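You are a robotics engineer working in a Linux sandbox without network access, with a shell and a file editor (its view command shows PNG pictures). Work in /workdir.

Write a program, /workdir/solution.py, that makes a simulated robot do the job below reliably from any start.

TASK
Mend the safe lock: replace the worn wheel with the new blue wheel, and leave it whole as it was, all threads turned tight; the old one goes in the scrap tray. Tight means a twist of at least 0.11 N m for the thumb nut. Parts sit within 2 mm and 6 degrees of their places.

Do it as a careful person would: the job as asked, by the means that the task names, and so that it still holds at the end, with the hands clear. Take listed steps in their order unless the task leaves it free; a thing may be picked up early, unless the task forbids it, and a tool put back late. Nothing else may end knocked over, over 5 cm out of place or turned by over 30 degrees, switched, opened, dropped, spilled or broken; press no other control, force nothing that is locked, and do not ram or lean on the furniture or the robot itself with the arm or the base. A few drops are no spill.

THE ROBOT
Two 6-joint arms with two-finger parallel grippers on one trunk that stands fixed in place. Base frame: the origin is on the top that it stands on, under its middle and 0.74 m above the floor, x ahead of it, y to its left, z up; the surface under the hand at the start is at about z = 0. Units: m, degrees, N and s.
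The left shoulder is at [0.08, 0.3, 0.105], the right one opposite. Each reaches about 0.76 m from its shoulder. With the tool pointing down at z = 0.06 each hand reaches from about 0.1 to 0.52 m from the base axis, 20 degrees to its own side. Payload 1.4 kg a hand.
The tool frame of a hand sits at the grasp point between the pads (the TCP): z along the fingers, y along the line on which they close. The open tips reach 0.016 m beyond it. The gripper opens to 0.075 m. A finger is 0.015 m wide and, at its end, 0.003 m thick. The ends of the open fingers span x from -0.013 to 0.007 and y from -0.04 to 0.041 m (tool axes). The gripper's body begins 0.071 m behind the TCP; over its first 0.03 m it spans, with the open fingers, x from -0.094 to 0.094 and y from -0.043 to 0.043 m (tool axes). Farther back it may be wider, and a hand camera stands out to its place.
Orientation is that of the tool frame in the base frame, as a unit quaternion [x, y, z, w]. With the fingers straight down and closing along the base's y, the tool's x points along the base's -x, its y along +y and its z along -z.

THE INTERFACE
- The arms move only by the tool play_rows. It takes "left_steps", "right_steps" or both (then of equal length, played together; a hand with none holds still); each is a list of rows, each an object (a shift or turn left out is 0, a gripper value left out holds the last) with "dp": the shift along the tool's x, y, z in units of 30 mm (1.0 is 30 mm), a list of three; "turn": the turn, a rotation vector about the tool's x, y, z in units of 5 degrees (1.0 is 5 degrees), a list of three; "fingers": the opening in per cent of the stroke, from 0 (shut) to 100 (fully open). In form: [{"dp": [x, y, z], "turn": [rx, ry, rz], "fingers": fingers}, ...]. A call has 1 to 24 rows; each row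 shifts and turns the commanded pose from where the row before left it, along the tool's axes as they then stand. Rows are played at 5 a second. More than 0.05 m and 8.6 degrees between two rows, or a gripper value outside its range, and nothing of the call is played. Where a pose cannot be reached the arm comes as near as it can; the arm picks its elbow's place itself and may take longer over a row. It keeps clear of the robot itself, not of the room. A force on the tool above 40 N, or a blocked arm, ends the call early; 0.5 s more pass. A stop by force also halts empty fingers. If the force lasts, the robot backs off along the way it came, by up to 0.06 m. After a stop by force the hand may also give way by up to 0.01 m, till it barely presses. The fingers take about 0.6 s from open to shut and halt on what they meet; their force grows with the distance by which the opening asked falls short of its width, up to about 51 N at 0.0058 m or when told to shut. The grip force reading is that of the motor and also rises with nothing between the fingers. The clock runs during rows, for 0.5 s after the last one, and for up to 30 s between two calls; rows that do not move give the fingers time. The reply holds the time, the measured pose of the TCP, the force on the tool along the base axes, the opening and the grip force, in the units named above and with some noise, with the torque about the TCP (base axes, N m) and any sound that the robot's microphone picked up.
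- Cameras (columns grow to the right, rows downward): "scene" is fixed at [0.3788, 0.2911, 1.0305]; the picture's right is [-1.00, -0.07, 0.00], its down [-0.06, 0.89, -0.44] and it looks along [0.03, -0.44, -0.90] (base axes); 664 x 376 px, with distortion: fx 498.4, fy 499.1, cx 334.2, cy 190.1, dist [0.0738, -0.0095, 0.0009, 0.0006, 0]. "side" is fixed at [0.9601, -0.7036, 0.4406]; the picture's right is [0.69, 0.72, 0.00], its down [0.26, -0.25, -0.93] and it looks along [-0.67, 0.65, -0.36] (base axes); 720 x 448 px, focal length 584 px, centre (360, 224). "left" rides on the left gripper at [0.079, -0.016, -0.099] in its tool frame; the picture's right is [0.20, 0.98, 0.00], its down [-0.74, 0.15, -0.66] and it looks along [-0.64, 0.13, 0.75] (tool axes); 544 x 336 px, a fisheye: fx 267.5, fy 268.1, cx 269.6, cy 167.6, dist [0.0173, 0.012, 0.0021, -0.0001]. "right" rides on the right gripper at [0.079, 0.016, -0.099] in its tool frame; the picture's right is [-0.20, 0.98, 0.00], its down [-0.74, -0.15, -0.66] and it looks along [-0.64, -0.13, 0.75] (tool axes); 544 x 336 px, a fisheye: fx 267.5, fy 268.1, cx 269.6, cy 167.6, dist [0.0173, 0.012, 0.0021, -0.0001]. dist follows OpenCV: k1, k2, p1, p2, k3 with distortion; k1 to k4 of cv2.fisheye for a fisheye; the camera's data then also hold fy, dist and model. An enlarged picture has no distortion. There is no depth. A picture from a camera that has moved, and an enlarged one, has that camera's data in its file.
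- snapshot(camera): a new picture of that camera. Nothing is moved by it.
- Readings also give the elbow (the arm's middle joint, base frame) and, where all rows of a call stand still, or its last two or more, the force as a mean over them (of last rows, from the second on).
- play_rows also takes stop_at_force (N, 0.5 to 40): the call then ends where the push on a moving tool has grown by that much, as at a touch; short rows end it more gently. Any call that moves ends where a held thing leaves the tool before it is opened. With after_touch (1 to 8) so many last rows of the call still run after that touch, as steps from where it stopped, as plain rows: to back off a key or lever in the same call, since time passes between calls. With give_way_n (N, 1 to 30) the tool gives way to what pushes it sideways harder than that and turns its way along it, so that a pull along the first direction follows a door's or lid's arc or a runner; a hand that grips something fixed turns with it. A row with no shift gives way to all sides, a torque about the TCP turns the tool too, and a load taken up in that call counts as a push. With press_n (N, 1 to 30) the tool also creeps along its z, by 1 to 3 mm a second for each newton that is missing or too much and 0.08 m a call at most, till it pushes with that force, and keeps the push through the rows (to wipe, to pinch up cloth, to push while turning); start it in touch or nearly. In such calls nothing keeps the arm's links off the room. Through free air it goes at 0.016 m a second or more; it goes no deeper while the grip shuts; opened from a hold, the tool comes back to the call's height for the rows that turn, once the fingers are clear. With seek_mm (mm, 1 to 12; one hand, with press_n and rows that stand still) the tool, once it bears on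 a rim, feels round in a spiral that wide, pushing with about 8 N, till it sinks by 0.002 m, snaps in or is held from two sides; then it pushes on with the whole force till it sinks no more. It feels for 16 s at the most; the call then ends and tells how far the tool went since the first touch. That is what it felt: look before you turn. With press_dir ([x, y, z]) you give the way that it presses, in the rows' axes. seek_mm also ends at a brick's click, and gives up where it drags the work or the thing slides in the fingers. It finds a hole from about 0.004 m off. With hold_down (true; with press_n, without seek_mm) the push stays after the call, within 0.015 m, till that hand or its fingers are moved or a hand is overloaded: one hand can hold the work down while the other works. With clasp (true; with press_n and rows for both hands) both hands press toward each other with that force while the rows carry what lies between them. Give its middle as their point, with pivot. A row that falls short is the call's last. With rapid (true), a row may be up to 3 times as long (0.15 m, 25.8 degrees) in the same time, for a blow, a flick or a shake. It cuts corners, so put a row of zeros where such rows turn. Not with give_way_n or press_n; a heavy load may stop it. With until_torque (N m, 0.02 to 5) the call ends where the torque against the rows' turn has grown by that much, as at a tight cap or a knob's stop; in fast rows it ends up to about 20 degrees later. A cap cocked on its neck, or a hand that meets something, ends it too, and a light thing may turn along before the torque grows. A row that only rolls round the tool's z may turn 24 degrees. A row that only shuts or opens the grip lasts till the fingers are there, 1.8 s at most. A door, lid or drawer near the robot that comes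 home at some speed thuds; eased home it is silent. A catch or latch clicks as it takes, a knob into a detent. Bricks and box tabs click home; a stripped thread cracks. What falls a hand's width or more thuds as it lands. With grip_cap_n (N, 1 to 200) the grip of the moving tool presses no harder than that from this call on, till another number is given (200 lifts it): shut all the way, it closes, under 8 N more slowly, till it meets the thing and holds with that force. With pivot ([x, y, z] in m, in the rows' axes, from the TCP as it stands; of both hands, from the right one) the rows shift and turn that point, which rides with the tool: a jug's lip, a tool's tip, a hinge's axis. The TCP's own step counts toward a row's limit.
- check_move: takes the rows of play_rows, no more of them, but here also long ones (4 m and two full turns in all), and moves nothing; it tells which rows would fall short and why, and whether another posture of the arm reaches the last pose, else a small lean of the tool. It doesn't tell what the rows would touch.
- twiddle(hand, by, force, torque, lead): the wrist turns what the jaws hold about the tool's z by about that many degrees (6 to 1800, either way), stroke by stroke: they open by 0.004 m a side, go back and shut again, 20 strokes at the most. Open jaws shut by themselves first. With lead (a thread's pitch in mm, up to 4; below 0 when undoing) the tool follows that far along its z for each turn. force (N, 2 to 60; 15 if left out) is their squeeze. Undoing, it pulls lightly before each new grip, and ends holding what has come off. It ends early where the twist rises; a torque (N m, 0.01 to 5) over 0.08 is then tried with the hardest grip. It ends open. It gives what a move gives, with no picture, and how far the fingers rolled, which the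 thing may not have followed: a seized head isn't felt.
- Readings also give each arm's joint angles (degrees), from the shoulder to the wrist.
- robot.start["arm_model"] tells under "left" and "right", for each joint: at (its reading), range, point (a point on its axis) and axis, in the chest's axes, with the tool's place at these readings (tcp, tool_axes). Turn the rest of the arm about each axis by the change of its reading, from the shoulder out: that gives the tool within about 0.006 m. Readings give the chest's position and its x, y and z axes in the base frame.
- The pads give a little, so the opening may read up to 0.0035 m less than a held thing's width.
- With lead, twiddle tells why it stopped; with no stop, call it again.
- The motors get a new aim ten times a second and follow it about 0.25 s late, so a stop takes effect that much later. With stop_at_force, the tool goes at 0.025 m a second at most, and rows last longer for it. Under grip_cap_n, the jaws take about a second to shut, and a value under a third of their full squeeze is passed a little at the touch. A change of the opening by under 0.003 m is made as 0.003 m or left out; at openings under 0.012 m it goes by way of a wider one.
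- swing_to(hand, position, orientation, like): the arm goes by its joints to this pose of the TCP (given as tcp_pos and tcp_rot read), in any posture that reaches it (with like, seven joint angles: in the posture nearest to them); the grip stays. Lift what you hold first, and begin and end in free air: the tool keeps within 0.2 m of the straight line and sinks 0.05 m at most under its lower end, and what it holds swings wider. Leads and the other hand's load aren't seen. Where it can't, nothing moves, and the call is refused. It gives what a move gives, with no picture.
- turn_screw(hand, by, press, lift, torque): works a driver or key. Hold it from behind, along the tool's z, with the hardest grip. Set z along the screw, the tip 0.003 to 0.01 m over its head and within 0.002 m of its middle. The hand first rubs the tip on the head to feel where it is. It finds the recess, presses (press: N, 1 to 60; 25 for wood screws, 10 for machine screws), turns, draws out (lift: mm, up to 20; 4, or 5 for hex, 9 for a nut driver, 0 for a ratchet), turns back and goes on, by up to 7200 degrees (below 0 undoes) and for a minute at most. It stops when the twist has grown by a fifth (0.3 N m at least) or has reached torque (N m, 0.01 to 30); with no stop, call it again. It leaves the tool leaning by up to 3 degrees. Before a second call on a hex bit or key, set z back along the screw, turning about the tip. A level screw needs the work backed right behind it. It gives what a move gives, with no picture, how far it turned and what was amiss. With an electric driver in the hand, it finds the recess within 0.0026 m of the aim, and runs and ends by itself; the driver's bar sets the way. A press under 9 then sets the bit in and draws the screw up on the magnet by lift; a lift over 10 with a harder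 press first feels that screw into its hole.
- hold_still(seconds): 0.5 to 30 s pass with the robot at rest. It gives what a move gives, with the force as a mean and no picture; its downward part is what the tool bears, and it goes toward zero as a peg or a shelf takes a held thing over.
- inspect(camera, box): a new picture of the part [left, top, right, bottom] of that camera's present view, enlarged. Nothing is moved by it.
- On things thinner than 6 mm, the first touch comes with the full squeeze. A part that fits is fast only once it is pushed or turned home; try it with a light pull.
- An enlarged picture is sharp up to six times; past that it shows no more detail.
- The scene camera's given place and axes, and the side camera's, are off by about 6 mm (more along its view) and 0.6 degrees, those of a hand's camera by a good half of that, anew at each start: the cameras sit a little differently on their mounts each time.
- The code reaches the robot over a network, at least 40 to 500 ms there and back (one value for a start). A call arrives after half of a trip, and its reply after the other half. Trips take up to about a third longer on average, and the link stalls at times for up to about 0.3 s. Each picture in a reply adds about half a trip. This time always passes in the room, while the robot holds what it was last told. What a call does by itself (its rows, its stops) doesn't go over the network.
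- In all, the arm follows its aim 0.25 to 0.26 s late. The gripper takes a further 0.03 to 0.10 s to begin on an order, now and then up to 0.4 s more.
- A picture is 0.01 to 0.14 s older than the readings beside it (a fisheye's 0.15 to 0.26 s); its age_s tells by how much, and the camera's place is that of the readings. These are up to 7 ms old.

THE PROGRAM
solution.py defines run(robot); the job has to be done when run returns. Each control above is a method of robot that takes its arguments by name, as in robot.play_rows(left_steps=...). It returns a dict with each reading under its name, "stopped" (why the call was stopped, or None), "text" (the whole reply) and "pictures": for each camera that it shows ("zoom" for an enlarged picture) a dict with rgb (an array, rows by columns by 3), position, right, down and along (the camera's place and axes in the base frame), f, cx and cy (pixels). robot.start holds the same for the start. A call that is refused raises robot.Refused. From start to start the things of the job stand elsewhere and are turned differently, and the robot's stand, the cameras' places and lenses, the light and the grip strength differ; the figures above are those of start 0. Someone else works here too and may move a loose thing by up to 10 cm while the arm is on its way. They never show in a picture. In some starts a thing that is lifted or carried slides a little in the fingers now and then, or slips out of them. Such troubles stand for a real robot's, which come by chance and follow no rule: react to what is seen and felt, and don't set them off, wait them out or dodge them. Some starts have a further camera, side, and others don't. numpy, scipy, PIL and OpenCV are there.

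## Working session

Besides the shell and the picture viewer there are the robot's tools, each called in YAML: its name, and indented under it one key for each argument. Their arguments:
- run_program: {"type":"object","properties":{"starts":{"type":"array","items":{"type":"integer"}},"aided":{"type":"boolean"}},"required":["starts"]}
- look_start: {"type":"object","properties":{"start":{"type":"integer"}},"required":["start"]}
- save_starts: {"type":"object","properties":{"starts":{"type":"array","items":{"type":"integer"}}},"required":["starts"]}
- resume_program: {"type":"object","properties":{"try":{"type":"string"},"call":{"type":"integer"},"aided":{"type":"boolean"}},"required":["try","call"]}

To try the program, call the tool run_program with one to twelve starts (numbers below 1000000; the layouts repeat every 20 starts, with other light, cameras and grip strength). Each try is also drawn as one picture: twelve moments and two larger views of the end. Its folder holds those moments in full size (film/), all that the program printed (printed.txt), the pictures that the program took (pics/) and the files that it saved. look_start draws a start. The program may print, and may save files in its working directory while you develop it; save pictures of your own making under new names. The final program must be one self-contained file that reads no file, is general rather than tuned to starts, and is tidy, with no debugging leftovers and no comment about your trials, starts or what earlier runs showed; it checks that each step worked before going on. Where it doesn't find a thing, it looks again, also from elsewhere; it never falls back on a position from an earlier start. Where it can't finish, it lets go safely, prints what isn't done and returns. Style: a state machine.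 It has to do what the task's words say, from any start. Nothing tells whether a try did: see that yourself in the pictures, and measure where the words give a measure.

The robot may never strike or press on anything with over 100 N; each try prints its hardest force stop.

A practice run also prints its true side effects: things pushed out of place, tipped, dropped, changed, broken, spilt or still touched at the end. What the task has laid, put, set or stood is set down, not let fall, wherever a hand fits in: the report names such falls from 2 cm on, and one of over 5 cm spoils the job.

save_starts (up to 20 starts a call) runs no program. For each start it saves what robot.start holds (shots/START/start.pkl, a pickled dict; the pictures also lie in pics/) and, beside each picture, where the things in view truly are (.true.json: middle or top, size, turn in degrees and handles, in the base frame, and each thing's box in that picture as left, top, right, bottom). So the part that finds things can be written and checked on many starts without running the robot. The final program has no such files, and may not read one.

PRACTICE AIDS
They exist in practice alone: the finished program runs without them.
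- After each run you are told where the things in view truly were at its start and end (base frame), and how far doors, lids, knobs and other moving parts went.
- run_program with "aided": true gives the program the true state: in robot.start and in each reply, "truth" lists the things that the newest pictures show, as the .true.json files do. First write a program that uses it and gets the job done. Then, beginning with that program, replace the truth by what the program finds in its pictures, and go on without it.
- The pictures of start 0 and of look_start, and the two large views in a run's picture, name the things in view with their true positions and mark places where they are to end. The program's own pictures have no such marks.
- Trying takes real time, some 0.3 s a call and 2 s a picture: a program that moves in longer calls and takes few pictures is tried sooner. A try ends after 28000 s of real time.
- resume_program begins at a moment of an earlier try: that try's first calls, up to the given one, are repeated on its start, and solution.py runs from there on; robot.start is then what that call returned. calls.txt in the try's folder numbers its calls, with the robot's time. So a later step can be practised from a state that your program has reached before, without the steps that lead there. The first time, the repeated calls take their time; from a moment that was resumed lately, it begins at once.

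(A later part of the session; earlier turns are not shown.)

View /workdir/v/m.png

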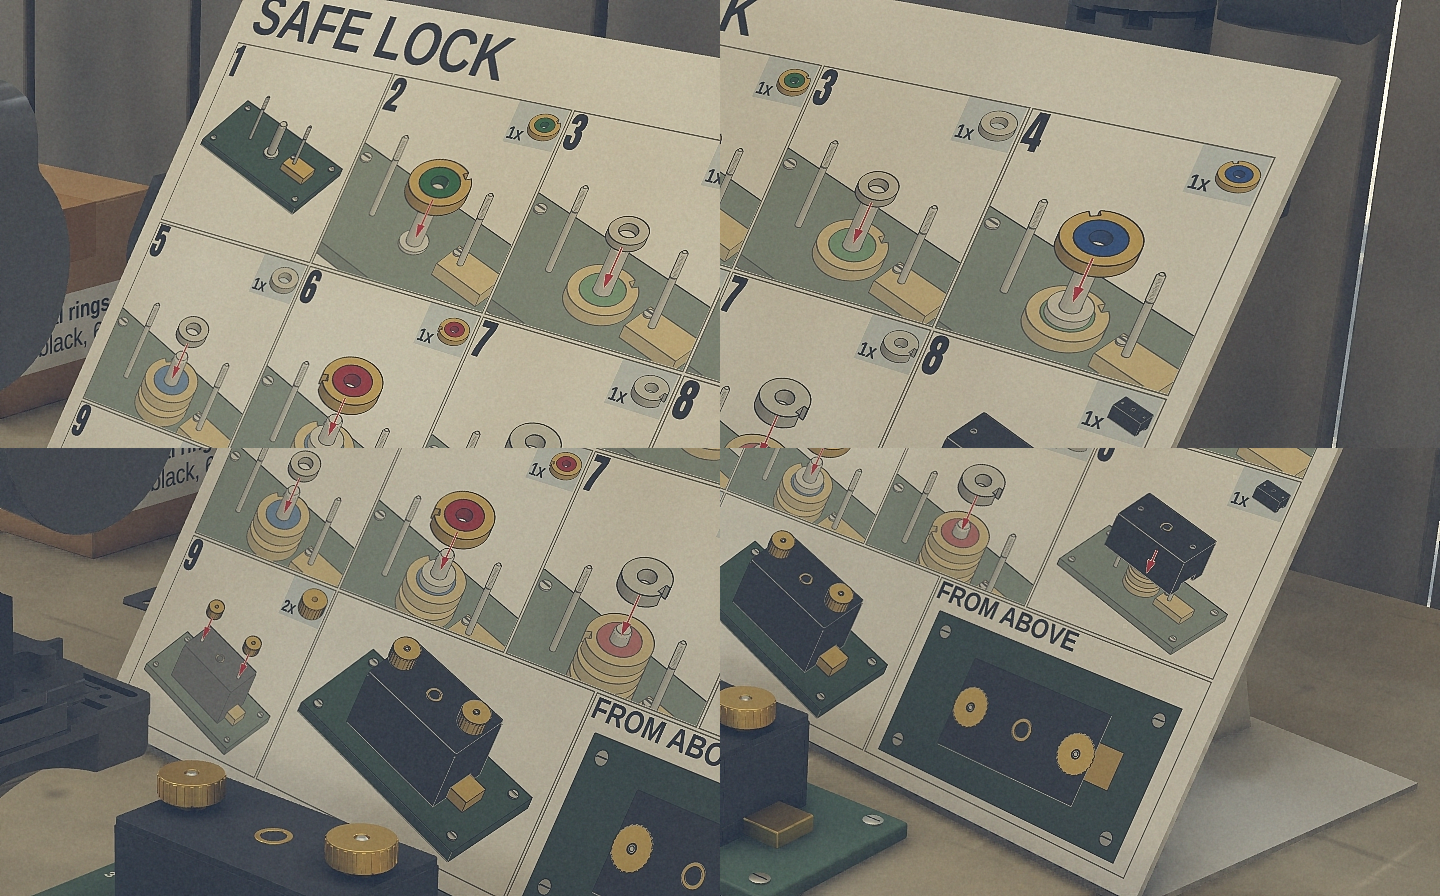

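View /workdir/v/m2.png

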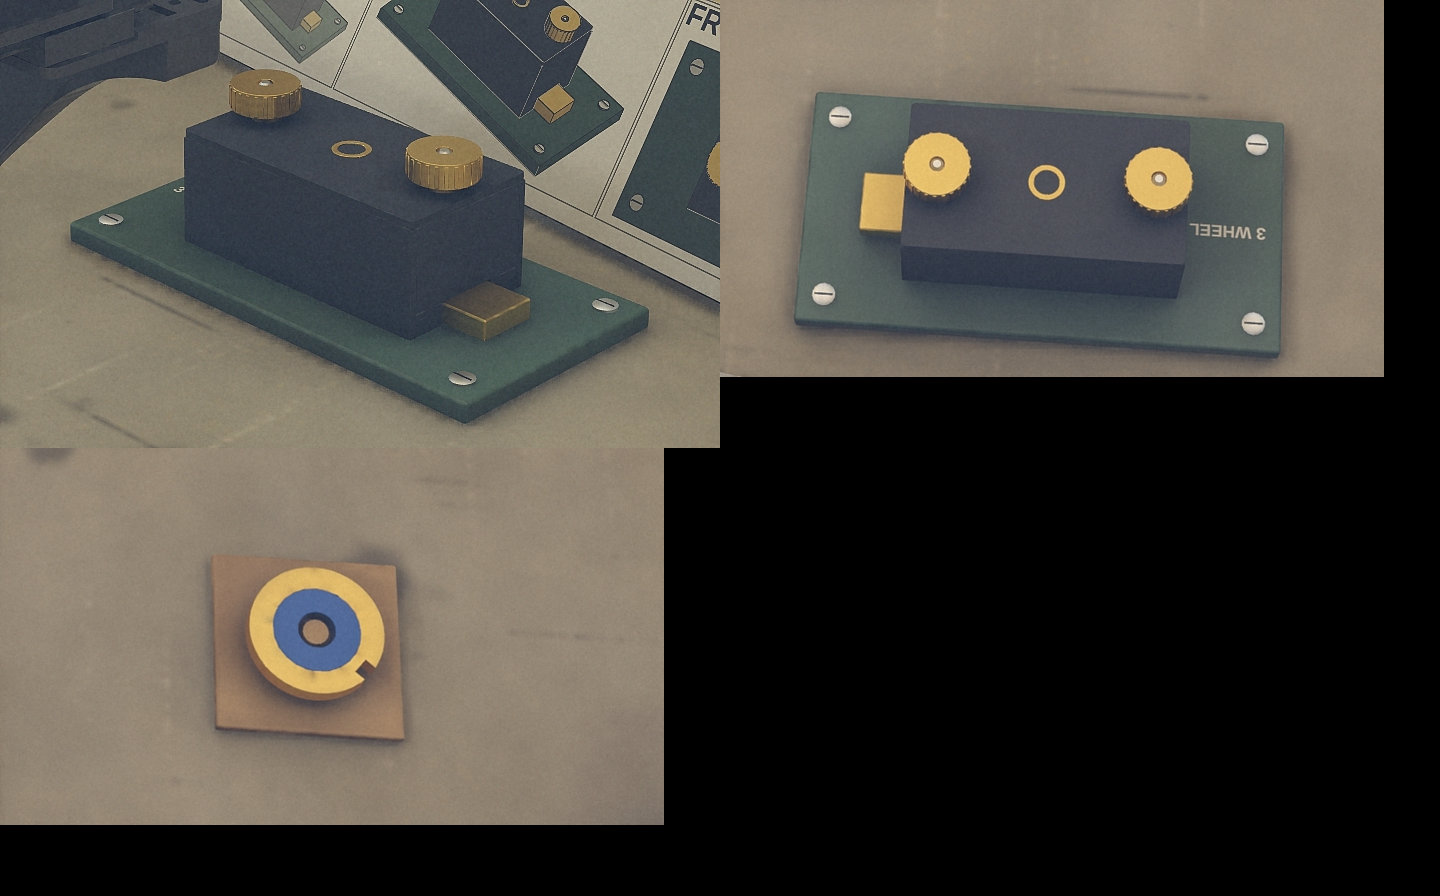

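```bash
cd /workdir
cat > kin.py <<'E'
import numpy as np, pickle
from scipy.spatial.transform import Rotation as Rot
class Kin:
    def __init__(s, m, chest):
        idx=[0,1,3,4,5,6]
        s.at=np.radians(np.array(m['at'])[idx]); s.rng=np.radians(np.array(m['range'])[idx])
        s.pt=np.array(m['point'])[idx]+chest; s.ax=np.array(m['axis'])[idx]; s.ax/=np.linalg.norm(s.ax,axis=1)[:,None]
        s.tcp=np.array(m['tcp'])+chest; s.R=Rot.from_matrix(np.array(m['tool_axes']).T).as_matrix()
    def fk(s,q):
        R=np.eye(3); t=np.zeros(3); P=[];A=[]
        for i in range(6):
            P.append(R@s.pt[i]+t); A.append(R@s.ax[i])
            Ri=Rot.from_rotvec(s.ax[i]*(q[i]-s.at[i])).as_matrix()
            t=t+R@(s.pt[i]-Ri@s.pt[i]); R=R@Ri
        return R@s.tcp+t, R@s.R, np.array(P), np.array(A)
    def ik(s,p,R,q=None):
        q=s.at.copy() if q is None else q.copy()
        for _ in range(100):
            pp,RR,P,A=s.fk(q)
            e=np.r_[p-pp,0.2*Rot.from_matrix(R@RR.T).as_rotvec()]
            if np.linalg.norm(e)<1e-5: break
            J=np.r_[np.cross(A,pp-P).T,0.2*A.T]
            d=np.linalg.solve(J.T@J+1e-4*np.eye(6),J.T@e)
            q=np.clip(q+d*min(1,0.3/np.abs(d).max()),s.rng[:,0],s.rng[:,1])
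        return q,np.linalg.norm(e)
def down(yaw,tilt=0):
    return Rot.from_euler('z',yaw,degrees=True).as_matrix()@Rot.from_euler('y',-tilt,degrees=True).as_matrix()@np.diag([-1.,1,-1])
if __name__=='__main__':
    d=pickle.load(open('shots/0/start.pkl','rb'))
    k=Kin(d['arm_model']['right'],np.array(d['chest position']))
    for tilt in (0,15,30,45):
      for z in (0.02,0.06,0.12,0.18,0.25):
        ok=[r for r in np.arange(0.05,0.8,0.01) if k.ik(np.array([0.06+r,-0.3,z]),down(0,tilt))[1]<1e-3]
        print(tilt,z,round(min(ok),2) if ok else None,round(max(ok),2) if ok else None)
    for yaw in (45,90):
      for z in (0.02,0.06,0.12,0.18):
        ok=[r for r in np.arange(0.05,0.8,0.01) if k.ik(np.array([0.06+r,-0.3,z]),down(yaw,0))[1]<1e-3]
        print('yaw',yaw,z,round(min(ok),2) if ok else None,round(max(ok),2) if ok else None)
E
python3 kin.py
cat > solution.py <<'E'
import numpy as np, os
from scipy.spatial.transform import Rotation as Rot
def show(tag,r,h='left'):
    R=Rot.from_quat(r[h+'_tcp_rot']).as_matrix()
    print(tag,r['t'],r[h+'_tcp_pos'],np.round(np.degrees(Rot.from_matrix(R@np.diag([-1.,1,-1])).as_rotvec()),2),r[h+'_force'],r[h+'_moment'],r[h+'_joint angles'],r['stopped'],list(r.get('pictures',{})))
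def run(robot):
    print(os.getcwd())
    show('start',robot.start)
    z={'dp':[0,0,0]}
    for i in range(3):
        r=robot.play_rows(left_steps=[z]); show('zero',r)
    print(r['text'])
    for i in range(2):
        r=robot.play_rows(left_steps=[{'dp':[0,0,-1]}]); show('up30',r)
    r=robot.hold_still(seconds=1); show('hold',r)
    for d in ([1,0,0],[0,1,0],[0,0,1]):
      for sg in (1,-1):
        for i in range(6):
            r=robot.play_rows(left_steps=[{'dp':[sg*x/30 for x in d]}]); show(f'{d} {sg}mm',r)
    print(robot.check_move(left_steps=[{'dp':[10,0,0]}]))
E
```

```text
0 0.02 0.05 0.46
0 0.06 0.05 0.44
0 0.12 0.06 0.39
0 0.18 0.21 0.24
0 0.25 None None
15 0.02 0.05 0.53
15 0.06 0.05 0.51
15 0.12 0.05 0.48
15 0.18 0.1 0.43
15 0.25 None None
30 0.02 0.05 0.59
30 0.06 0.05 0.58
30 0.12 0.05 0.55
30 0.18 0.07 0.52
30 0.25 0.13 0.45
45 0.02 0.13 0.66
45 0.06 0.1 0.65
45 0.12 0.05 0.62
45 0.18 0.05 0.59
45 0.25 0.07 0.54
yaw 45 0.02 0.05 0.47
yaw 45 0.06 0.05 0.45
yaw 45 0.12 0.07 0.4
yaw 45 0.18 0.22 0.25
yaw 90 0.02 0.05 0.5
yaw 90 0.06 0.05 0.48
yaw 90 0.12 0.09 0.43
yaw 90 0.18 0.25 0.28
```

run_program:
  starts: [1]

```text
start 1: the program ran to its end; ended at 35 s after 43 calls; force stops 0; side effects: none; picture: runs/003_start1/film.png
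truly, at the start (base frame, m): blue wheel middle [0.25, 0.3, 0.016], turned -90.0 degrees; lock hood middle [0.3, 0.08, 0.03], turned -90.0 degrees; thumb nut middle [0.3, 0.122, 0.058], turned -90.0 degrees; thumb nut middle [0.3, 0.038, 0.058], turned -90.0 degrees; scrap top [0.27, -0.22, 0.004], turned -90.0 degrees; scrap tray middle [0.27, -0.22, 0.015], turned -90.0 degrees; leaflet middle [0.554, -0.043, 0.133], turned -80.0 degrees; relocker box middle [0.66, -0.42, 0.035], turned -90.0 degrees; dial ring box middle [0.66, 0.56, 0.055], turned -89.0 degrees
truly, at the end (base frame, m): blue wheel middle [0.25, 0.3, 0.016], turned -90.0 degrees; lock hood middle [0.3, 0.08, 0.03], turned -90.0 degrees; thumb nut middle [0.3, 0.122, 0.058], turned -90.0 degrees; thumb nut middle [0.3, 0.038, 0.058], turned -90.0 degrees; scrap top [0.27, -0.22, 0.004], turned -90.0 degrees; scrap tray middle [0.27, -0.22, 0.015], turned -90.0 degrees; leaflet middle [0.554, -0.043, 0.133], turned -80.0 degrees; relocker box middle [0.66, -0.42, 0.035], turned -90.0 degrees; dial ring box middle [0.66, 0.56, 0.055], turned -89.0 degrees
 89.3, 0.1] None []
[0, 1, 0] -1mm 24.3 [0.3904, 0.2964, 0.147] [-0.69  1.49 -0.11] [-0.5, -1.0, -0.6] [-0.01, -0.02, -0.02] [0.2, 25.1, 0.0, 69.1, 87.3, 89.3, 0.1] None []
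[0, 1, 0] -1mm 25.1 [0.3904, 0.2962, 0.147] [-0.69  1.49 -0.11] [-2.1, 0.3, -0.9] [0.0, -0.05, -0.03] [0.2, 25.1, 0.0, 69.1, 87.3, 89.3, 0.1] None []
[0, 0, 1] 1mm 25.9 [0.3906, 0.296, 0.147] [-0.69  1.49 -0.11] [0.6, 0.4, 0.7] [-0.03, 0.0, -0.02] [0.3, 25.1, 0.0, 69.2, 87.2, 89.3, 0.1] None []
[0, 0, 1] 1mm 26.7 [0.3905, 0.2961, 0.1469] [-0.69  1.49 -0.11] [-1.1, 0.2, -0.3] [0.0, -0.02, -0.03] [0.3, 25.1, 0.0, 69.1, 87.3, 89.3, 0.1] None []
[0, 0, 1] 1mm 27.5 [0.3905, 0.2961, 0.1469] [-0.69  1.49 -0.11] [-0.3, 0.2, 0.0] [-0.02, -0.01, -0.02] [0.3, 25.1, 0.0, 69.2, 87.2, 89.3, 0.1] None []
[0, 0, 1] 1mm 28.3 [0.3908, 0.296, 0.1465] [-0.69  1.49 -0.11] [-0.8, 0.6, 0.2] [0.0, 0.04, 0.0] [0.3, 25.1, 0.0, 69.2, 87.1, 89.3, 0.1] None []
[0, 0, 1] 1mm 29.1 [0.3907, 0.2963, 0.1455] [-0.69  1.49 -0.23] [0.0, -0.1, 0.7] [0.0, 0.04, 0.0] [0.3, 25.1, 0.0, 69.5, 86.9, 89.3, 0.1] None []
[0, 0, 1] 1mm 29.9 [0.3905, 0.2961, 0.144] [-0.69  1.6  -0.23] [2.2, -0.5, 2.7] [-0.01, 0.02, -0.03] [0.3, 25.1, 0.0, 69.8, 86.7, 89.3, 0.1] None []
[0, 0, 1] -1mm 30.7 [0.3903, 0.2961, 0.1438] [-0.69  1.6  -0.23] [0.2, 0.0, -0.1] [0.0, 0.01, -0.03] [0.3, 25.1, 0.0, 69.9, 86.7, 89.3, 0.1] None []
[0, 0, 1] -1mm 31.5 [0.3903, 0.2961, 0.1438] [-0.69  1.6  -0.23] [0.2, -0.2, 1.5] [-0.01, -0.05, -0.01] [0.3, 25.1, 0.0, 69.9, 86.7, 89.3, 0.1] None []
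[0, 0, 1] -1mm 32.3 [0.3903, 0.2958, 0.1438] [-0.69  1.72 -0.11] [0.2, -0.5, 0.3] [0.0, 0.02, -0.02] [0.3, 25.1, 0.0, 69.9, 86.7, 89.3, 0.2] None []
[0, 0, 1] -1mm 33.1 [0.3902, 0.2958, 0.1439] [-0.69  1.72 -0.11] [-0.5, 0.1, -0.2] [0.0, -0.01, 0.02] [0.3, 25.1, 0.0, 69.8, 86.8, 89.3, 0.2] None []
[0, 0, 1] -1mm 34.1 [0.3901, 0.2958, 0.144] [-0.69  1.72 -0.11] [-1.6, 0.4, -1.8] [-0.01, -0.02, 0.01] [0.3, 25.1, 0.0, 69.8, 86.8, 89.3, 0.2] None []
[0, 0, 1] -1mm 34.9 [0.3899, 0.2959, 0.1449] [-0.69  1.72 -0.11] [-4.0, 0.8, -1.3] [0.03, -0.05, 0.01] [0.3, 25.1, 0.0, 69.5, 87.0, 89.3, 0.2] None []
{'stopped': None, 'text': 'left hand would fall short: row 1 (row 1: joint 4 at its end (1 is at the shoulder); short by 0.078 m and 0.0 degrees; no clear posture reaches the last pose from here)', 'left hand would fall short': 'row 1 (row 1: joint 4 at its end (1 is at the shoulder); short by 0.078 m and 0.0 degrees; no clear posture reaches the last pose from here)', 'pictures': {}}
```

```bash
cd /workdir; head -58 runs/003_start1/printed.txt | cut -c1-170
```

```text
/workdir/runs/003_start1
start 0.0 [0.3915, 0.2939, 0.1175] [-0.69  1.95  0.  ] [0.8, -0.1, -0.1] [0.0, 0.02, 0.02] [0.6, 25.1, 0.0, 76.0, 80.9, 89.3, 0.6] None ['scene', 'right', 'left', 'side']
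zero 0.8 [0.3915, 0.2939, 0.1175] [-0.69  1.95  0.  ] [-0.4, -0.6, 0.2] [-0.01, -0.01, -0.02] [0.6, 25.1, 0.0, 76.0, 80.9, 89.3, 0.6] None []
zero 1.6 [0.3915, 0.2939, 0.1175] [-0.69  1.95  0.  ] [0.3, 0.0, 0.6] [0.0, 0.01, -0.02] [0.6, 25.1, 0.0, 76.0, 80.9, 89.3, 0.6] None []
zero 2.4 [0.3915, 0.2939, 0.1175] [-0.69  1.95  0.  ] [-0.1, 0.8, 0.8] [0.01, 0.02, -0.02] [0.6, 25.1, 0.0, 76.0, 80.9, 89.3, 0.6] None []
t: 2.4
left_tcp_pos: [0.3915, 0.2939, 0.1175]
left_tcp_rot: [0.0, 1.0, -0.006, -0.017]
left_force: [-0.1, 0.8, 0.8]
left_mean force: [-0.06, -0.17, 0.37]
left_moment: [0.01, 0.02, -0.02]
left_gripper_width: 0.0751
left_grip_force: 0.0
left_joint angles: [0.6, 25.1, 0.0, 76.0, 80.9, 89.3, 0.6]
left_elbow: [0.1919, 0.299, 0.3441]
right_tcp_pos: [0.3975, -0.2946, 0.121]
right_tcp_rot: [0.003, 1.0, 0.005, -0.013]
right_force: [0.2, 0.2, -0.2]
right_mean force: [-0.07, 0.05, 0.13]
right_moment: [-0.01, 0.0, 0.04]
right_gripper_width: 0.0751
right_grip_force: 0.0
right_joint angles: [0.5, 26.1, 0.0, 73.5, 81.8, 89.4, 0.8]
right_elbow: [0.1961, -0.2991, 0.3421]
left joints allow a turn about the tool's z of: [120.0, -120.0]
chest position: [0.0001, -0.0, 0.1051]
chest axes: [[1.0, 0.0, 0.0], [0.0, 1.0, 0.0], [0.0, 0.0, 1.0]]
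up30 3.2 [0.3913, 0.2936, 0.1472] [-0.69  1.38 -0.11] [-3.3, 0.2, -2.3] [-0.02, -0.03, 0.0] [0.7, 25.3, 0.0, 68.7, 87.5, 89.3, 0.6] None []
up30 4.0 [0.3917, 0.2936, 0.1472] [-0.69  1.26 -0.11] [-2.0, -0.8, -0.7] [0.01, -0.03, 0.0] [0.7, 25.3, 0.0, 68.7, 87.4, 89.3, 0.6] None []
hold 5.7 [0.3917, 0.2936, 0.1472] [-0.69  1.26 -0.11] [-1.7, -0.1, -0.6] [0.01, -0.08, 0.0] [0.7, 25.3, 0.0, 68.7, 87.4, 89.3, 0.6] None []
[1, 0, 0] 1mm 6.5 [0.3919, 0.2946, 0.1477] [-0.69  1.15  0.11] [1.2, -0.2, 1.7] [0.0, -0.04, 0.02] [0.5, 25.2, 0.0, 68.7, 87.3, 89.3, 0.6] None []
[1, 0, 0] 1mm 7.3 [0.3917, 0.2942, 0.1475] [-0.69  1.26  0.  ] [-0.6, 0.7, -0.2] [0.0, -0.04, -0.01] [0.6, 25.3, 0.0, 68.7, 87.3, 89.3, 0.6] None []
[1, 0, 0] 1mm 8.1 [0.3917, 0.2942, 0.1476] [-0.69  1.15  0.  ] [4.1, -0.1, 2.0] [0.02, -0.01, 0.02] [0.6, 25.2, 0.0, 68.8, 87.2, 89.3, 0.6] None []
[1, 0, 0] 1mm 8.9 [0.3898, 0.2938, 0.1456] [-0.69  1.72  0.  ] [4.1, 0.0, 2.3] [0.01, 0.06, 0.0] [0.6, 25.1, 0.0, 69.4, 87.2, 89.3, 0.6] None []
[1, 0, 0] 1mm 9.7 [0.3877, 0.2943, 0.1436] [-0.69  2.29  0.  ] [2.7, 0.5, 0.5] [-0.01, -0.02, 0.04] [0.6, 25.1, 0.0, 70.0, 87.2, 89.3, 0.6] None []
[1, 0, 0] 1mm 10.5 [0.3871, 0.2947, 0.1435] [-0.69  2.41  0.11] [4.3, 0.5, 1.3] [0.02, 0.05, -0.01] [0.5, 25.0, 0.0, 70.3, 87.1, 89.3, 0.6] None []
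[1, 0, 0] -1mm 11.3 [0.3859, 0.2942, 0.1428] [-0.69  2.64  0.  ] [2.3, 0.6, 0.5] [0.02, 0.05, -0.05] [0.6, 24.9, 0.0, 70.5, 87.2, 89.3, 0.6] None []
[1, 0, 0] -1mm 12.1 [0.3859, 0.2943, 0.1429] [-0.69  2.64  0.  ] [-0.8, 0.2, 0.7] [0.01, 0.03, 0.03] [0.6, 25.0, 0.0, 70.4, 87.2, 89.3, 0.6] None []
[1, 0, 0] -1mm 12.9 [0.3859, 0.2941, 0.1429] [-0.69  2.64  0.  ] [-2.7, -0.6, -1.5] [0.01, 0.0, -0.01] [0.6, 25.0, 0.0, 70.4, 87.2, 89.3, 0.6] None []
[1, 0, 0] -1mm 13.7 [0.387, 0.2932, 0.1443] [-0.69  2.41 -0.11] [-0.3, -0.4, -1.8] [0.0, -0.03, -0.05] [0.7, 25.0, 0.0, 70.0, 87.3, 89.3, 0.6] None []
[1, 0, 0] -1mm 14.5 [0.3887, 0.2945, 0.1456] [-0.69  2.06  0.  ] [-3.1, -0.1, -0.9] [-0.01, -0.02, 0.02] [0.5, 25.1, 0.0, 69.6, 87.3, 89.3, 0.6] None []
[1, 0, 0] -1mm 15.3 [0.3898, 0.2944, 0.1464] [-0.69  1.72  0.  ] [-1.5, 0.5, -0.9] [0.02, -0.02, -0.01] [0.5, 25.1, 0.0, 69.2, 87.3, 89.3, 0.6] None []
[0, 1, 0] 1mm 16.1 [0.3902, 0.2947, 0.1467] [-0.69  1.6   0.11] [-2.9, -0.1, -1.9] [-0.01, -0.04, 0.01] [0.5, 25.1, 0.0, 69.1, 87.3, 89.3, 0.6] None []
[0, 1, 0] 1mm 16.9 [0.3902, 0.2949, 0.1466] [-0.69  1.6   0.11] [-1.1, -0.5, -1.4] [0.04, -0.02, 0.04] [0.5, 25.1, 0.0, 69.2, 87.3, 89.3, 0.5] None []
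[0, 1, 0] 1mm 17.8 [0.3903, 0.2956, 0.1469] [-0.69  1.49  0.  ] [-1.5, 0.5, -0.4] [0.02, 0.0, 0.03] [0.4, 25.1, 0.0, 69.2, 87.3, 89.3, 0.4] None []
[0, 1, 0] 1mm 18.6 [0.3903, 0.2961, 0.1469] [-0.69  1.49  0.11] [-0.6, 0.2, -2.1] [0.0, -0.07, 0.05] [0.3, 25.1, 0.0, 69.1, 87.3, 89.3, 0.3] None []
[0, 1, 0] 1mm 19.4 [0.3902, 0.298, 0.147] [-0.69  1.49  0.11] [-1.2, -0.5, -0.3] [0.0, -0.01, 0.02] [0.0, 25.1, 0.0, 69.2, 87.3, 89.3, 0.1] None []
[0, 1, 0] 1mm 20.2 [0.3902, 0.2981, 0.147] [-0.69  1.49  0.11] [-0.7, 0.1, -0.8] [-0.01, -0.02, 0.02] [0.0, 25.1, 0.0, 69.2, 87.3, 89.3, 0.1] None []
[0, 1, 0] -1mm 21.0 [0.3902, 0.2981, 0.147] [-0.69  1.49  0.11] [-1.3, 0.0, -0.7] [-0.03, -0.03, 0.01] [0.0, 25.1, 0.0, 69.1, 87.3, 89.3, 0.1] None []
[0, 1, 0] -1mm 21.8 [0.3902, 0.298, 0.147] [-0.69  1.49  0.11] [-1.0, -0.1, -0.5] [-0.01, 0.01, 0.0] [0.0, 25.1, 0.0, 69.2, 87.3, 89.3, 0.1] None []
[0, 1, 0] -1mm 22.6 [0.3902, 0.2976, 0.147] [-0.69  1.49  0.  ] [-0.2, 0.4, -0.3] [0.01, -0.03, 0.0] [0.0, 25.1, 0.0, 69.2, 87.3, 89.3, 0.1] None []
[0, 1, 0] -1mm 23.4 [0.3903, 0.297, 0.1469] [-0.69  1.49  0.  ] [-1.0, -0.6, -0.7] [0.02, -0.03, 0.03] [0.1, 25.1, 0.0, 69.1, 87.3, 89.3, 0.1] None []
[0, 1, 0] -1mm 24.3 [0.3904, 0.2964, 0.147] [-0.69  1.49 -0.11] [-0.5, -1.0, -0.6] [-0.01, -0.02, -0.02] [0.2, 25.1, 0.0, 69.1, 87.3, 89.3, 0.1] None []
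[0, 1, 0] -1mm 25.1 [0.3904, 0.2962, 0.147] [-0.69  1.49 -0.11] [-2.1, 0.3, -0.9] [0.0, -0.05, -0.03] [0.2, 25.1, 0.0, 69.1, 87.3, 89.3, 0.1] None []
[0, 0, 1] 1mm 25.9 [0.3906, 0.296, 0.147] [-0.69  1.49 -0.11] [0.6, 0.4, 0.7] [-0.03, 0.0, -0.02] [0.3, 25.1, 0.0, 69.2, 87.2, 89.3, 0.1] None []
[0, 0, 1] 1mm 26.7 [0.3905, 0.2961, 0.1469] [-0.69  1.49 -0.11] [-1.1, 0.2, -0.3] [0.0, -0.02, -0.03] [0.3, 25.1, 0.0, 69.1, 87.3, 89.3, 0.1] None []
[0, 0, 1] 1mm 27.5 [0.3905, 0.2961, 0.1469] [-0.69  1.49 -0.11] [-0.3, 0.2, 0.0] [-0.02, -0.01, -0.02] [0.3, 25.1, 0.0, 69.2, 87.2, 89.3, 0.1] None []
[0, 0, 1] 1mm 28.3 [0.3908, 0.296, 0.1465] [-0.69  1.49 -0.11] [-0.8, 0.6, 0.2] [0.0, 0.04, 0.0] [0.3, 25.1, 0.0, 69.2, 87.1, 89.3, 0.1] None []
```

```bash
cd /workdir; cat > dev.py <<'E'
import numpy as np, pickle
from scipy.spatial.transform import Rotation as Rot
from kin import *
def rv(R): return Rot.from_matrix(R).as_rotvec()
def ex(v): return Rot.from_rotvec(v).as_matrix()
class A:
    def __init__(s,robot,h):
        s.robot=robot; s.h=h; s.r=robot.start; s.log=[]
        s.cp,s.cR=s.pose()
    def pose(s):
        return np.array(s.r[s.h+'_tcp_pos']),Rot.from_quat(s.r[s.h+'_tcp_rot']).as_matrix()
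    def swing(s,p,R):
        s.r=s.robot.swing_to(hand=s.h,position=list(map(float,p)),orientation=list(map(float,Rot.from_matrix(R).as_quat())))
        s.cp,s.cR=np.array(p,float),R; s.note('swing')
    def note(s,tag):
        p,R=s.pose()
        s.log.append(dict(tag=tag,cp=s.cp.copy(),cR=s.cR.copy(),r={k:v for k,v in s.r.items() if k!='pictures'}))
        print(tag,s.r['t'],'p',p,'err',np.round((p-s.cp)*1000,1),np.round(np.degrees(rv(R@s.cR.T)),2),'F',s.r[s.h+'_force'],'w',s.r[s.h+'_gripper_width'],s.r['stopped'] or '')
    def path(s,poses,fingers=None,tag='path',**kw):
        rows=[]
        for p,R in poses:
            row={'dp':list(map(float,s.cR.T@(p-s.cp)/0.03)),'turn':list(map(float,np.degrees(rv(s.cR.T@R))/5))}
            if fingers is not None: row['fingers']=fingers
            rows.append(row); s.cp,s.cR=np.array(p,float),R
        for i in range(0,len(rows),24):
            s.r=s.robot.play_rows(**{s.h+'_steps':rows[i:i+24]},**kw)
        s.note(tag)
    def go(s,p,R=None,step=0.025,**kw):
        R=s.cR if R is None else R; p=np.array(p,float)
        w=rv(R@s.cR.T); n=int(max(1,np.ceil(np.linalg.norm(p-s.cp)/step),np.ceil(np.degrees(np.linalg.norm(w))/8)))
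        s.path([(s.cp+(p-s.cp)*k/n,ex(w*k/n)@s.cR) for k in range(1,n+1)],**kw)
    def grip(s,mm,**kw):
        s.path([(s.cp,s.cR)],fingers=mm/75*100,tag='grip',**kw)
    def shot(s,box=None,cam=None):
        cam=cam or s.h
        r=s.robot.snapshot(camera=cam) if box is None else s.robot.inspect(camera=cam,box=box)
        pic=list(r['pictures'].values())[0]
        s.log.append(dict(tag='pic',pic=pic,box=box,cam=cam,truth=r.get('truth'),r={k:v for k,v in s.r.items() if k!='pictures'}))
        return pic
    def save(s): pickle.dump(s.log,open('log.pkl','wb'))
E
cat > solution.py <<'E'
import sys; sys.path.insert(0,'/workdir')
from dev import *
def run(robot):
    a=A(robot,'left')
    a.swing([0.3,0.12,0.125],down(-90))
    p=a.shot(); print({k:v for k,v in p.items() if k!='rgb'})
    for box in ([136,84,408,252],[170,20,370,200],[0,0,544,336]):
        p=a.shot(box); print({k:v for k,v in p.items() if k!='rgb'},p['rgb'].shape)
    for pos,yaw in (([0.3,0.08,0.10],-90),([0.3,0.05,0.10],-90),([0.3,0.08,0.10],-45),([0.3,0.08,0.10],0),([0.3,0.08,0.10],-135)):
        a.go(pos,down(yaw)); a.shot(); a.shot([110,20,430,240])
    a.grip(0); a.shot(); a.shot([200,110,340,230])
    a.grip(25); a.shot();a.shot([200,110,340,230])
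    a.save()
E
```

```text
(no output)
```

run_program:
  starts: [1]

```text
start 1: the program ran to its end; ended at 16 s after 26 calls; force stops 0; side effects: none; picture: runs/004_start1/film.png
truly, at the start (base frame, m): blue wheel middle [0.25, 0.3, 0.016], turned -90.0 degrees; lock hood middle [0.3, 0.08, 0.03], turned -90.0 degrees; thumb nut middle [0.3, 0.122, 0.058], turned -90.0 degrees; thumb nut middle [0.3, 0.038, 0.058], turned -90.0 degrees; scrap top [0.27, -0.22, 0.004], turned -90.0 degrees; scrap tray middle [0.27, -0.22, 0.015], turned -90.0 degrees; leaflet middle [0.554, -0.043, 0.133], turned -80.0 degrees; relocker box middle [0.66, -0.42, 0.035], turned -90.0 degrees; dial ring box middle [0.66, 0.56, 0.055], turned -89.0 degrees
truly, at the end (base frame, m): blue wheel middle [0.25, 0.3, 0.016], turned -90.0 degrees; lock hood middle [0.3, 0.08, 0.03], turned -90.0 degrees; thumb nut middle [0.3, 0.122, 0.058], turned -90.0 degrees; thumb nut middle [0.3, 0.038, 0.058], turned -90.0 degrees; scrap top [0.27, -0.22, 0.004], turned -90.0 degrees; scrap tray middle [0.27, -0.22, 0.015], turned -90.0 degrees; leaflet middle [0.554, -0.043, 0.133], turned -80.0 degrees; relocker box middle [0.66, -0.42, 0.035], turned -90.0 degrees
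swing 1.3 p [0.3017 0.1168 0.1226] err [ 1.7 -3.2 -2.4] [-0.65  0.81  0.16] F [2.1, -2.2, 0.4] w 0.0751 
{'position': array([0.287 , 0.1961, 0.2211]), 'right': array([ 0.9786,  0.2052, -0.0153]), 'down': array([ 0.1638, -0.7315,  0.6618]), 'along': array([ 0.1246, -0.6502, -0.7495]), 'f': 267.5, 'cx': 269.6, 'cy': 167.6, 'fy': 268.1, 'dist': array([ 0.0173,  0.012 ,  0.0021, -0.0001]), 'model': 'fisheye', 'age_s': 0.232}
{'position': array([0.287 , 0.1963, 0.2212]), 'right': array([ 0.9785,  0.2059, -0.0154]), 'down': array([ 0.1644, -0.7315,  0.6617]), 'along': array([ 0.125 , -0.65  , -0.7496]), 'f': 474.3, 'cx': 266.1, 'cy': 271.0, 'age_s': 0.249} (544, 544, 3)
{'position': array([0.287 , 0.1964, 0.2212]), 'right': array([ 0.9784,  0.2062, -0.0155]), 'down': array([ 0.1646, -0.7315,  0.6617]), 'along': array([ 0.1251, -0.6499, -0.7496]), 'f': 625.2, 'cx': 270.6, 'cy': 432.5, 'age_s': 0.242} (544, 544, 3)
{'position': array([0.287 , 0.1964, 0.2212]), 'right': array([ 0.9784,  0.2062, -0.0155]), 'down': array([ 0.1647, -0.7315,  0.6616]), 'along': array([ 0.1251, -0.6499, -0.7496]), 'f': 126.8, 'cx': 271.8, 'cy': 271.8, 'age_s': 0.235} (544, 544, 3)
path 2.9 p [0.2949 0.0843 0.0995] err [-5.1  4.3 -0.5] [-0.   1.3 -0. ] F [-1.9, 3.1, -1.1] w 0.0751 
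path 4.3 p [0.2987 0.0509 0.1003] err [-1.3  0.9  0.3] [-0.81  0.16 -0.  ] F [0.3, 0.5, 0.2] w 0.0751 
path 6.5 p [0.2996 0.078  0.0969] err [-0.4 -2.  -3.1] [ 0.16  0.68 -0.65] F [2.3, -2.4, 0.5] w 0.0751 
path 8.7 p [0.299  0.0787 0.0978] err [-1.  -1.3 -2.2] [ 0.34  0.8  -0.57] F [0.9, -1.8, 0.3] w 0.0751 
path 13.0 p [0.3006 0.0804 0.0973] err [ 0.6  0.4 -2.7] [0.61 0.62 0.8 ] F [0.6, -1.1, 0.3] w 0.0751 
grip 14.6 p [0.3011 0.0802 0.0977] err [ 1.1  0.2 -2.3] [0.4  0.54 0.13] F [0.7, -1.7, 0.6] w 0.0 
grip 15.9 p [0.301  0.0802 0.0978] err [ 1.   0.2 -2.2] [0.5  0.58 0.18] F [1.3, -0.4, 0.5] w 0.0251
```

```bash
cd /workdir; ls runs/004*/pics | grep png; cat > mont.py <<'E'
import sys,glob
from PIL import Image, ImageDraw
def mont(fs,cols=2,out='v/m.png',scale=1):
    ims=[Image.open(f) if isinstance(f,str) else Image.fromarray(f) for f in fs]
    if scale!=1: ims=[i.resize((int(i.width*scale),int(i.height*scale)),Image.LANCZOS) for i in ims]
    w=max(i.width for i in ims); h=max(i.height for i in ims)
    W=Image.new('RGB',(w*cols,h*((len(ims)+cols-1)//cols)))
    for k,i in enumerate(ims):
        W.paste(i,(w*(k%cols),h*(k//cols)))
        if isinstance(fs[k],str): ImageDraw.Draw(W).text((w*(k%cols)+3,h*(k//cols)+3),fs[k].split('/')[-1],fill=(255,255,0))
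    W.save(out)
if __name__=='__main__':
    run=sorted(glob.glob(f'runs/{sys.argv[1]}_*'))[0]; cols=int(sys.argv[2])
    mont([sorted(glob.glob(f'{run}/pics/{int(n):03d}_*.png'))[0] for n in sys.argv[3:]],cols)
E
python3 mont.py 004 3 1 2 3 4 5 6 9 10 15 16 17 18
```

```text
000_left.png
000_right.png
000_scene.png
000_side.png
002_left.png
003_zoom.png
004_zoom.png
005_zoom.png
007_left.png
008_zoom.png
010_left.png
011_zoom.png
014_left.png
015_zoom.png
017_left.png
018_zoom.png
021_left.png
022_zoom.png
024_left.png
025_zoom.png
027_left.png
028_zoom.pngTraceback (most recent call last):
  File "/workdir/mont.py", line 14, in <module>
    mont([sorted(glob.glob(f'{run}/pics/{int(n):03d}_*.png'))[0] for n in sys.argv[3:]],cols)
          ~~~~~~~~~~~~~~~~~~~~~~~~~~~~~~~~~~~~~~~~~~~~~~~~~~~^^^
IndexError: list index out of range
```

View /workdir/v/m.png

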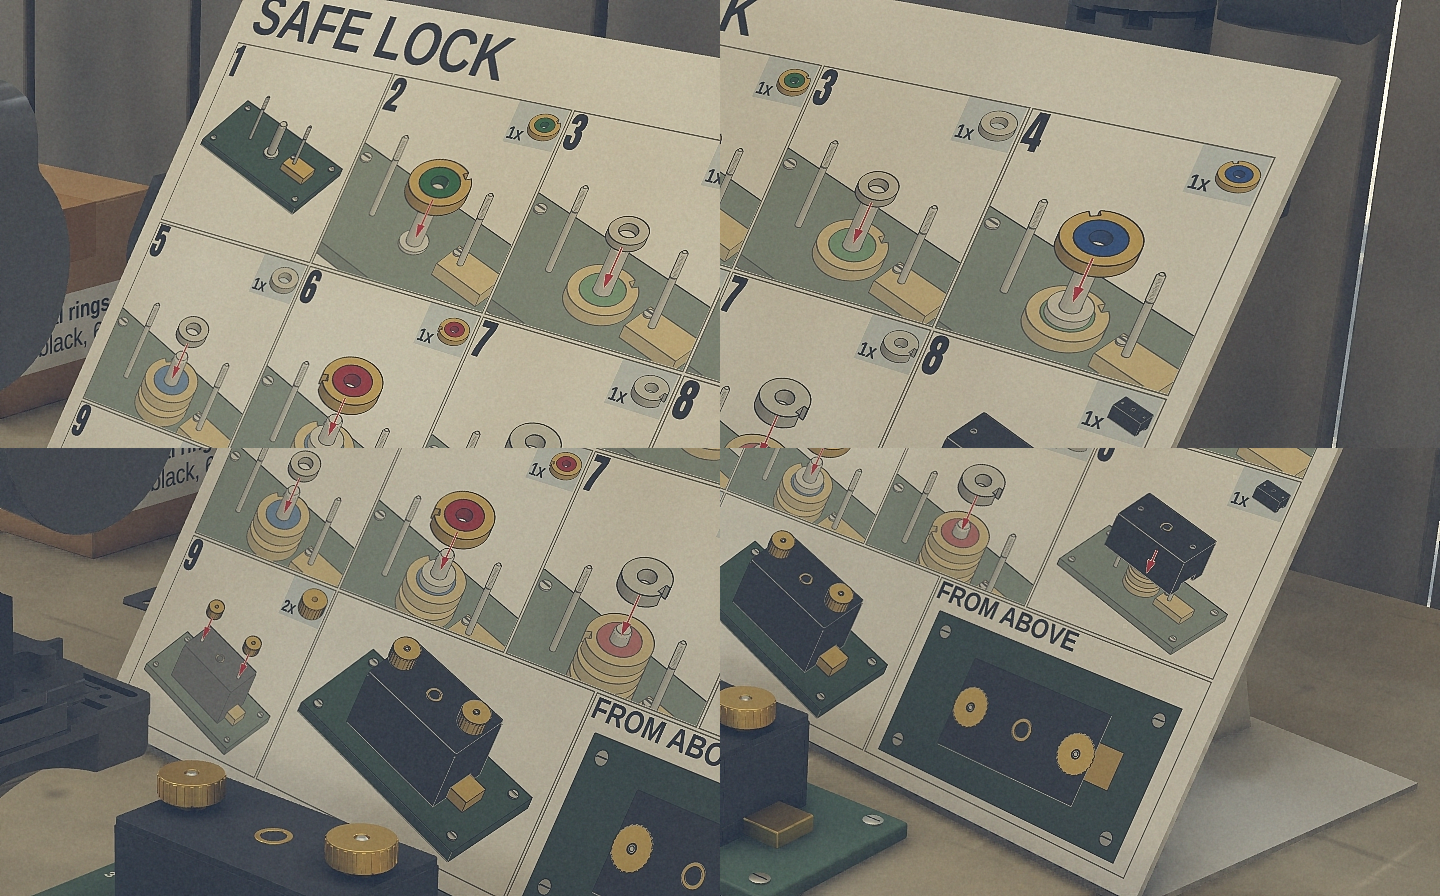

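```bash
cd /workdir; python3 mont.py 004 3 2 3 4 8 15 18 22 25 28
```

```text
(no output)
```

View /workdir/v/m.png

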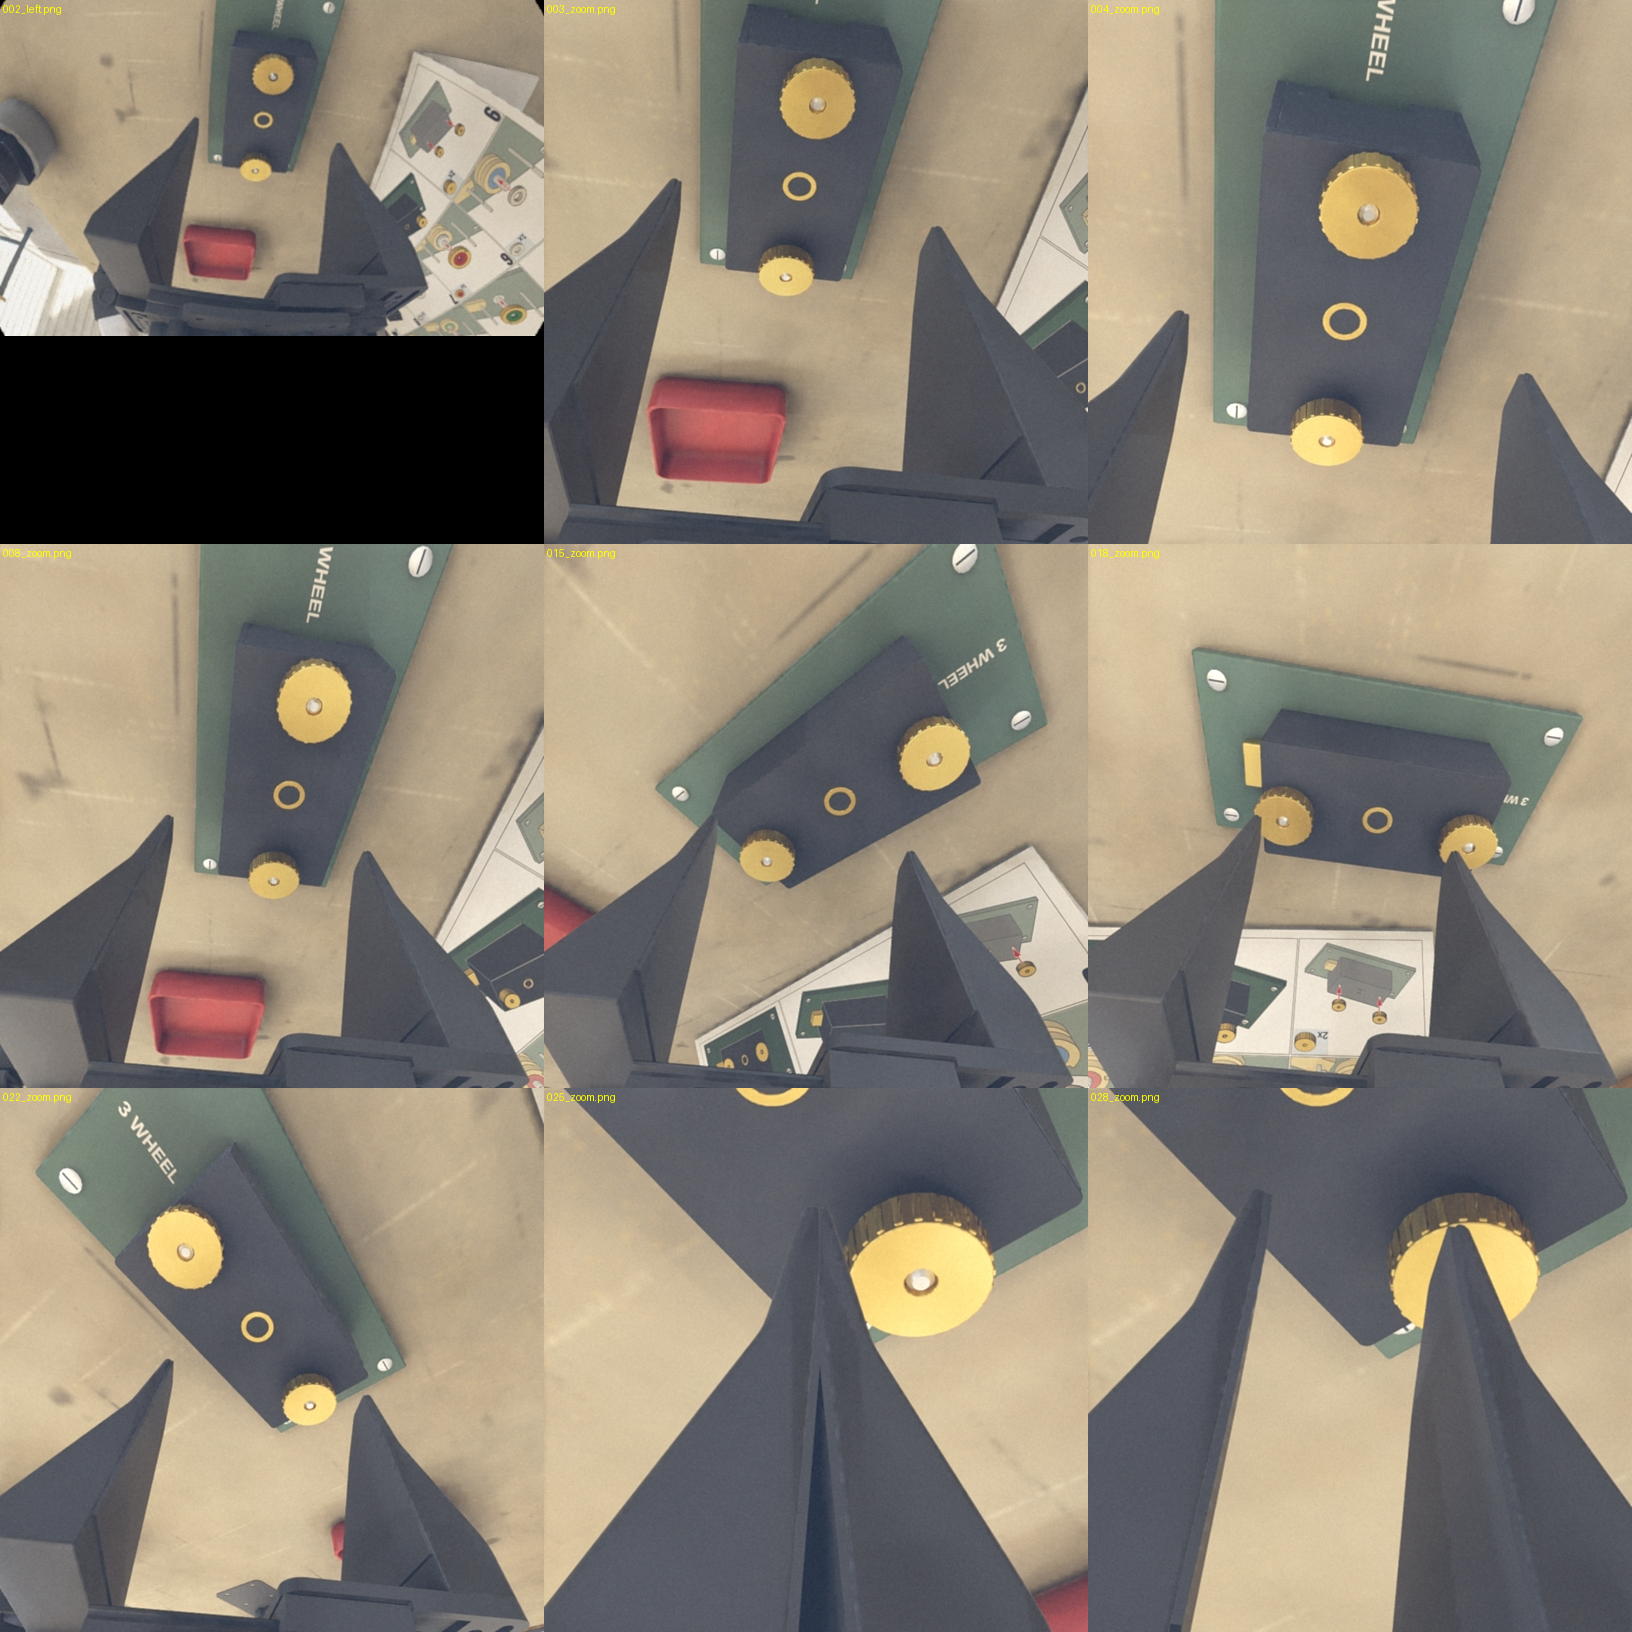

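```bash
cd /workdir
cat > solution.py <<'E'
import sys; sys.path.insert(0,'/workdir')
from dev import *
def boxat(pic,p,half):
    v=np.array(p)-pic['position']; x=v@pic['right']/(v@pic['along'])*pic['f']+pic['cx']; y=v@pic['down']/(v@pic['along'])*pic['f']+pic['cy']
    return [int(x-half*1.6),int(y-half),int(x+half*1.6),int(y+half)]
def run(robot):
    a=A(robot,'right')
    side=robot.start['pictures']['side']; print(side['position'])
    P=np.array([0.36,-0.3,0.09])
    v=P-side['position']; az=np.degrees(np.arctan2(v[1],v[0])); print('az',az)
    for yaw in (az,az-90 if az>0 else az+90):
        yaw=(yaw+90)%180-90
        a.swing(P,down(yaw))
        for g in (75,0):
            a.grip(g); a.shot(boxat(side,P+[0,0,0.02],38),'side')
    a.grip(75)
    k=Kin(robot.start['arm_model']['right'],np.array(robot.start['chest position']))
    a.swing([0.35,-0.3,0.08],down(0))
    q0,_=k.ik(a.cp,a.cR)
    import io,contextlib
    for j,st in enumerate([0.15,0.15,0.15,0.3,0.3,0.4]):
        out=[]
        for n in list(range(1,9))+list(range(7,-9,-1))+list(range(-7,1)):
            q=q0.copy(); q[j]+=np.radians(st*n)
            with contextlib.redirect_stdout(io.StringIO()):
                a.path([k.fk(q)[:2]],tag=f'j{j}')
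            qm=np.array(a.r['right_joint angles'])[[0,1,3,4,5,6]]
            out.append(qm[j]-np.degrees(q0[j]))
        print(j,st,np.round(out,1).tolist())
    a.save()
E
```

```text
(no output)
```

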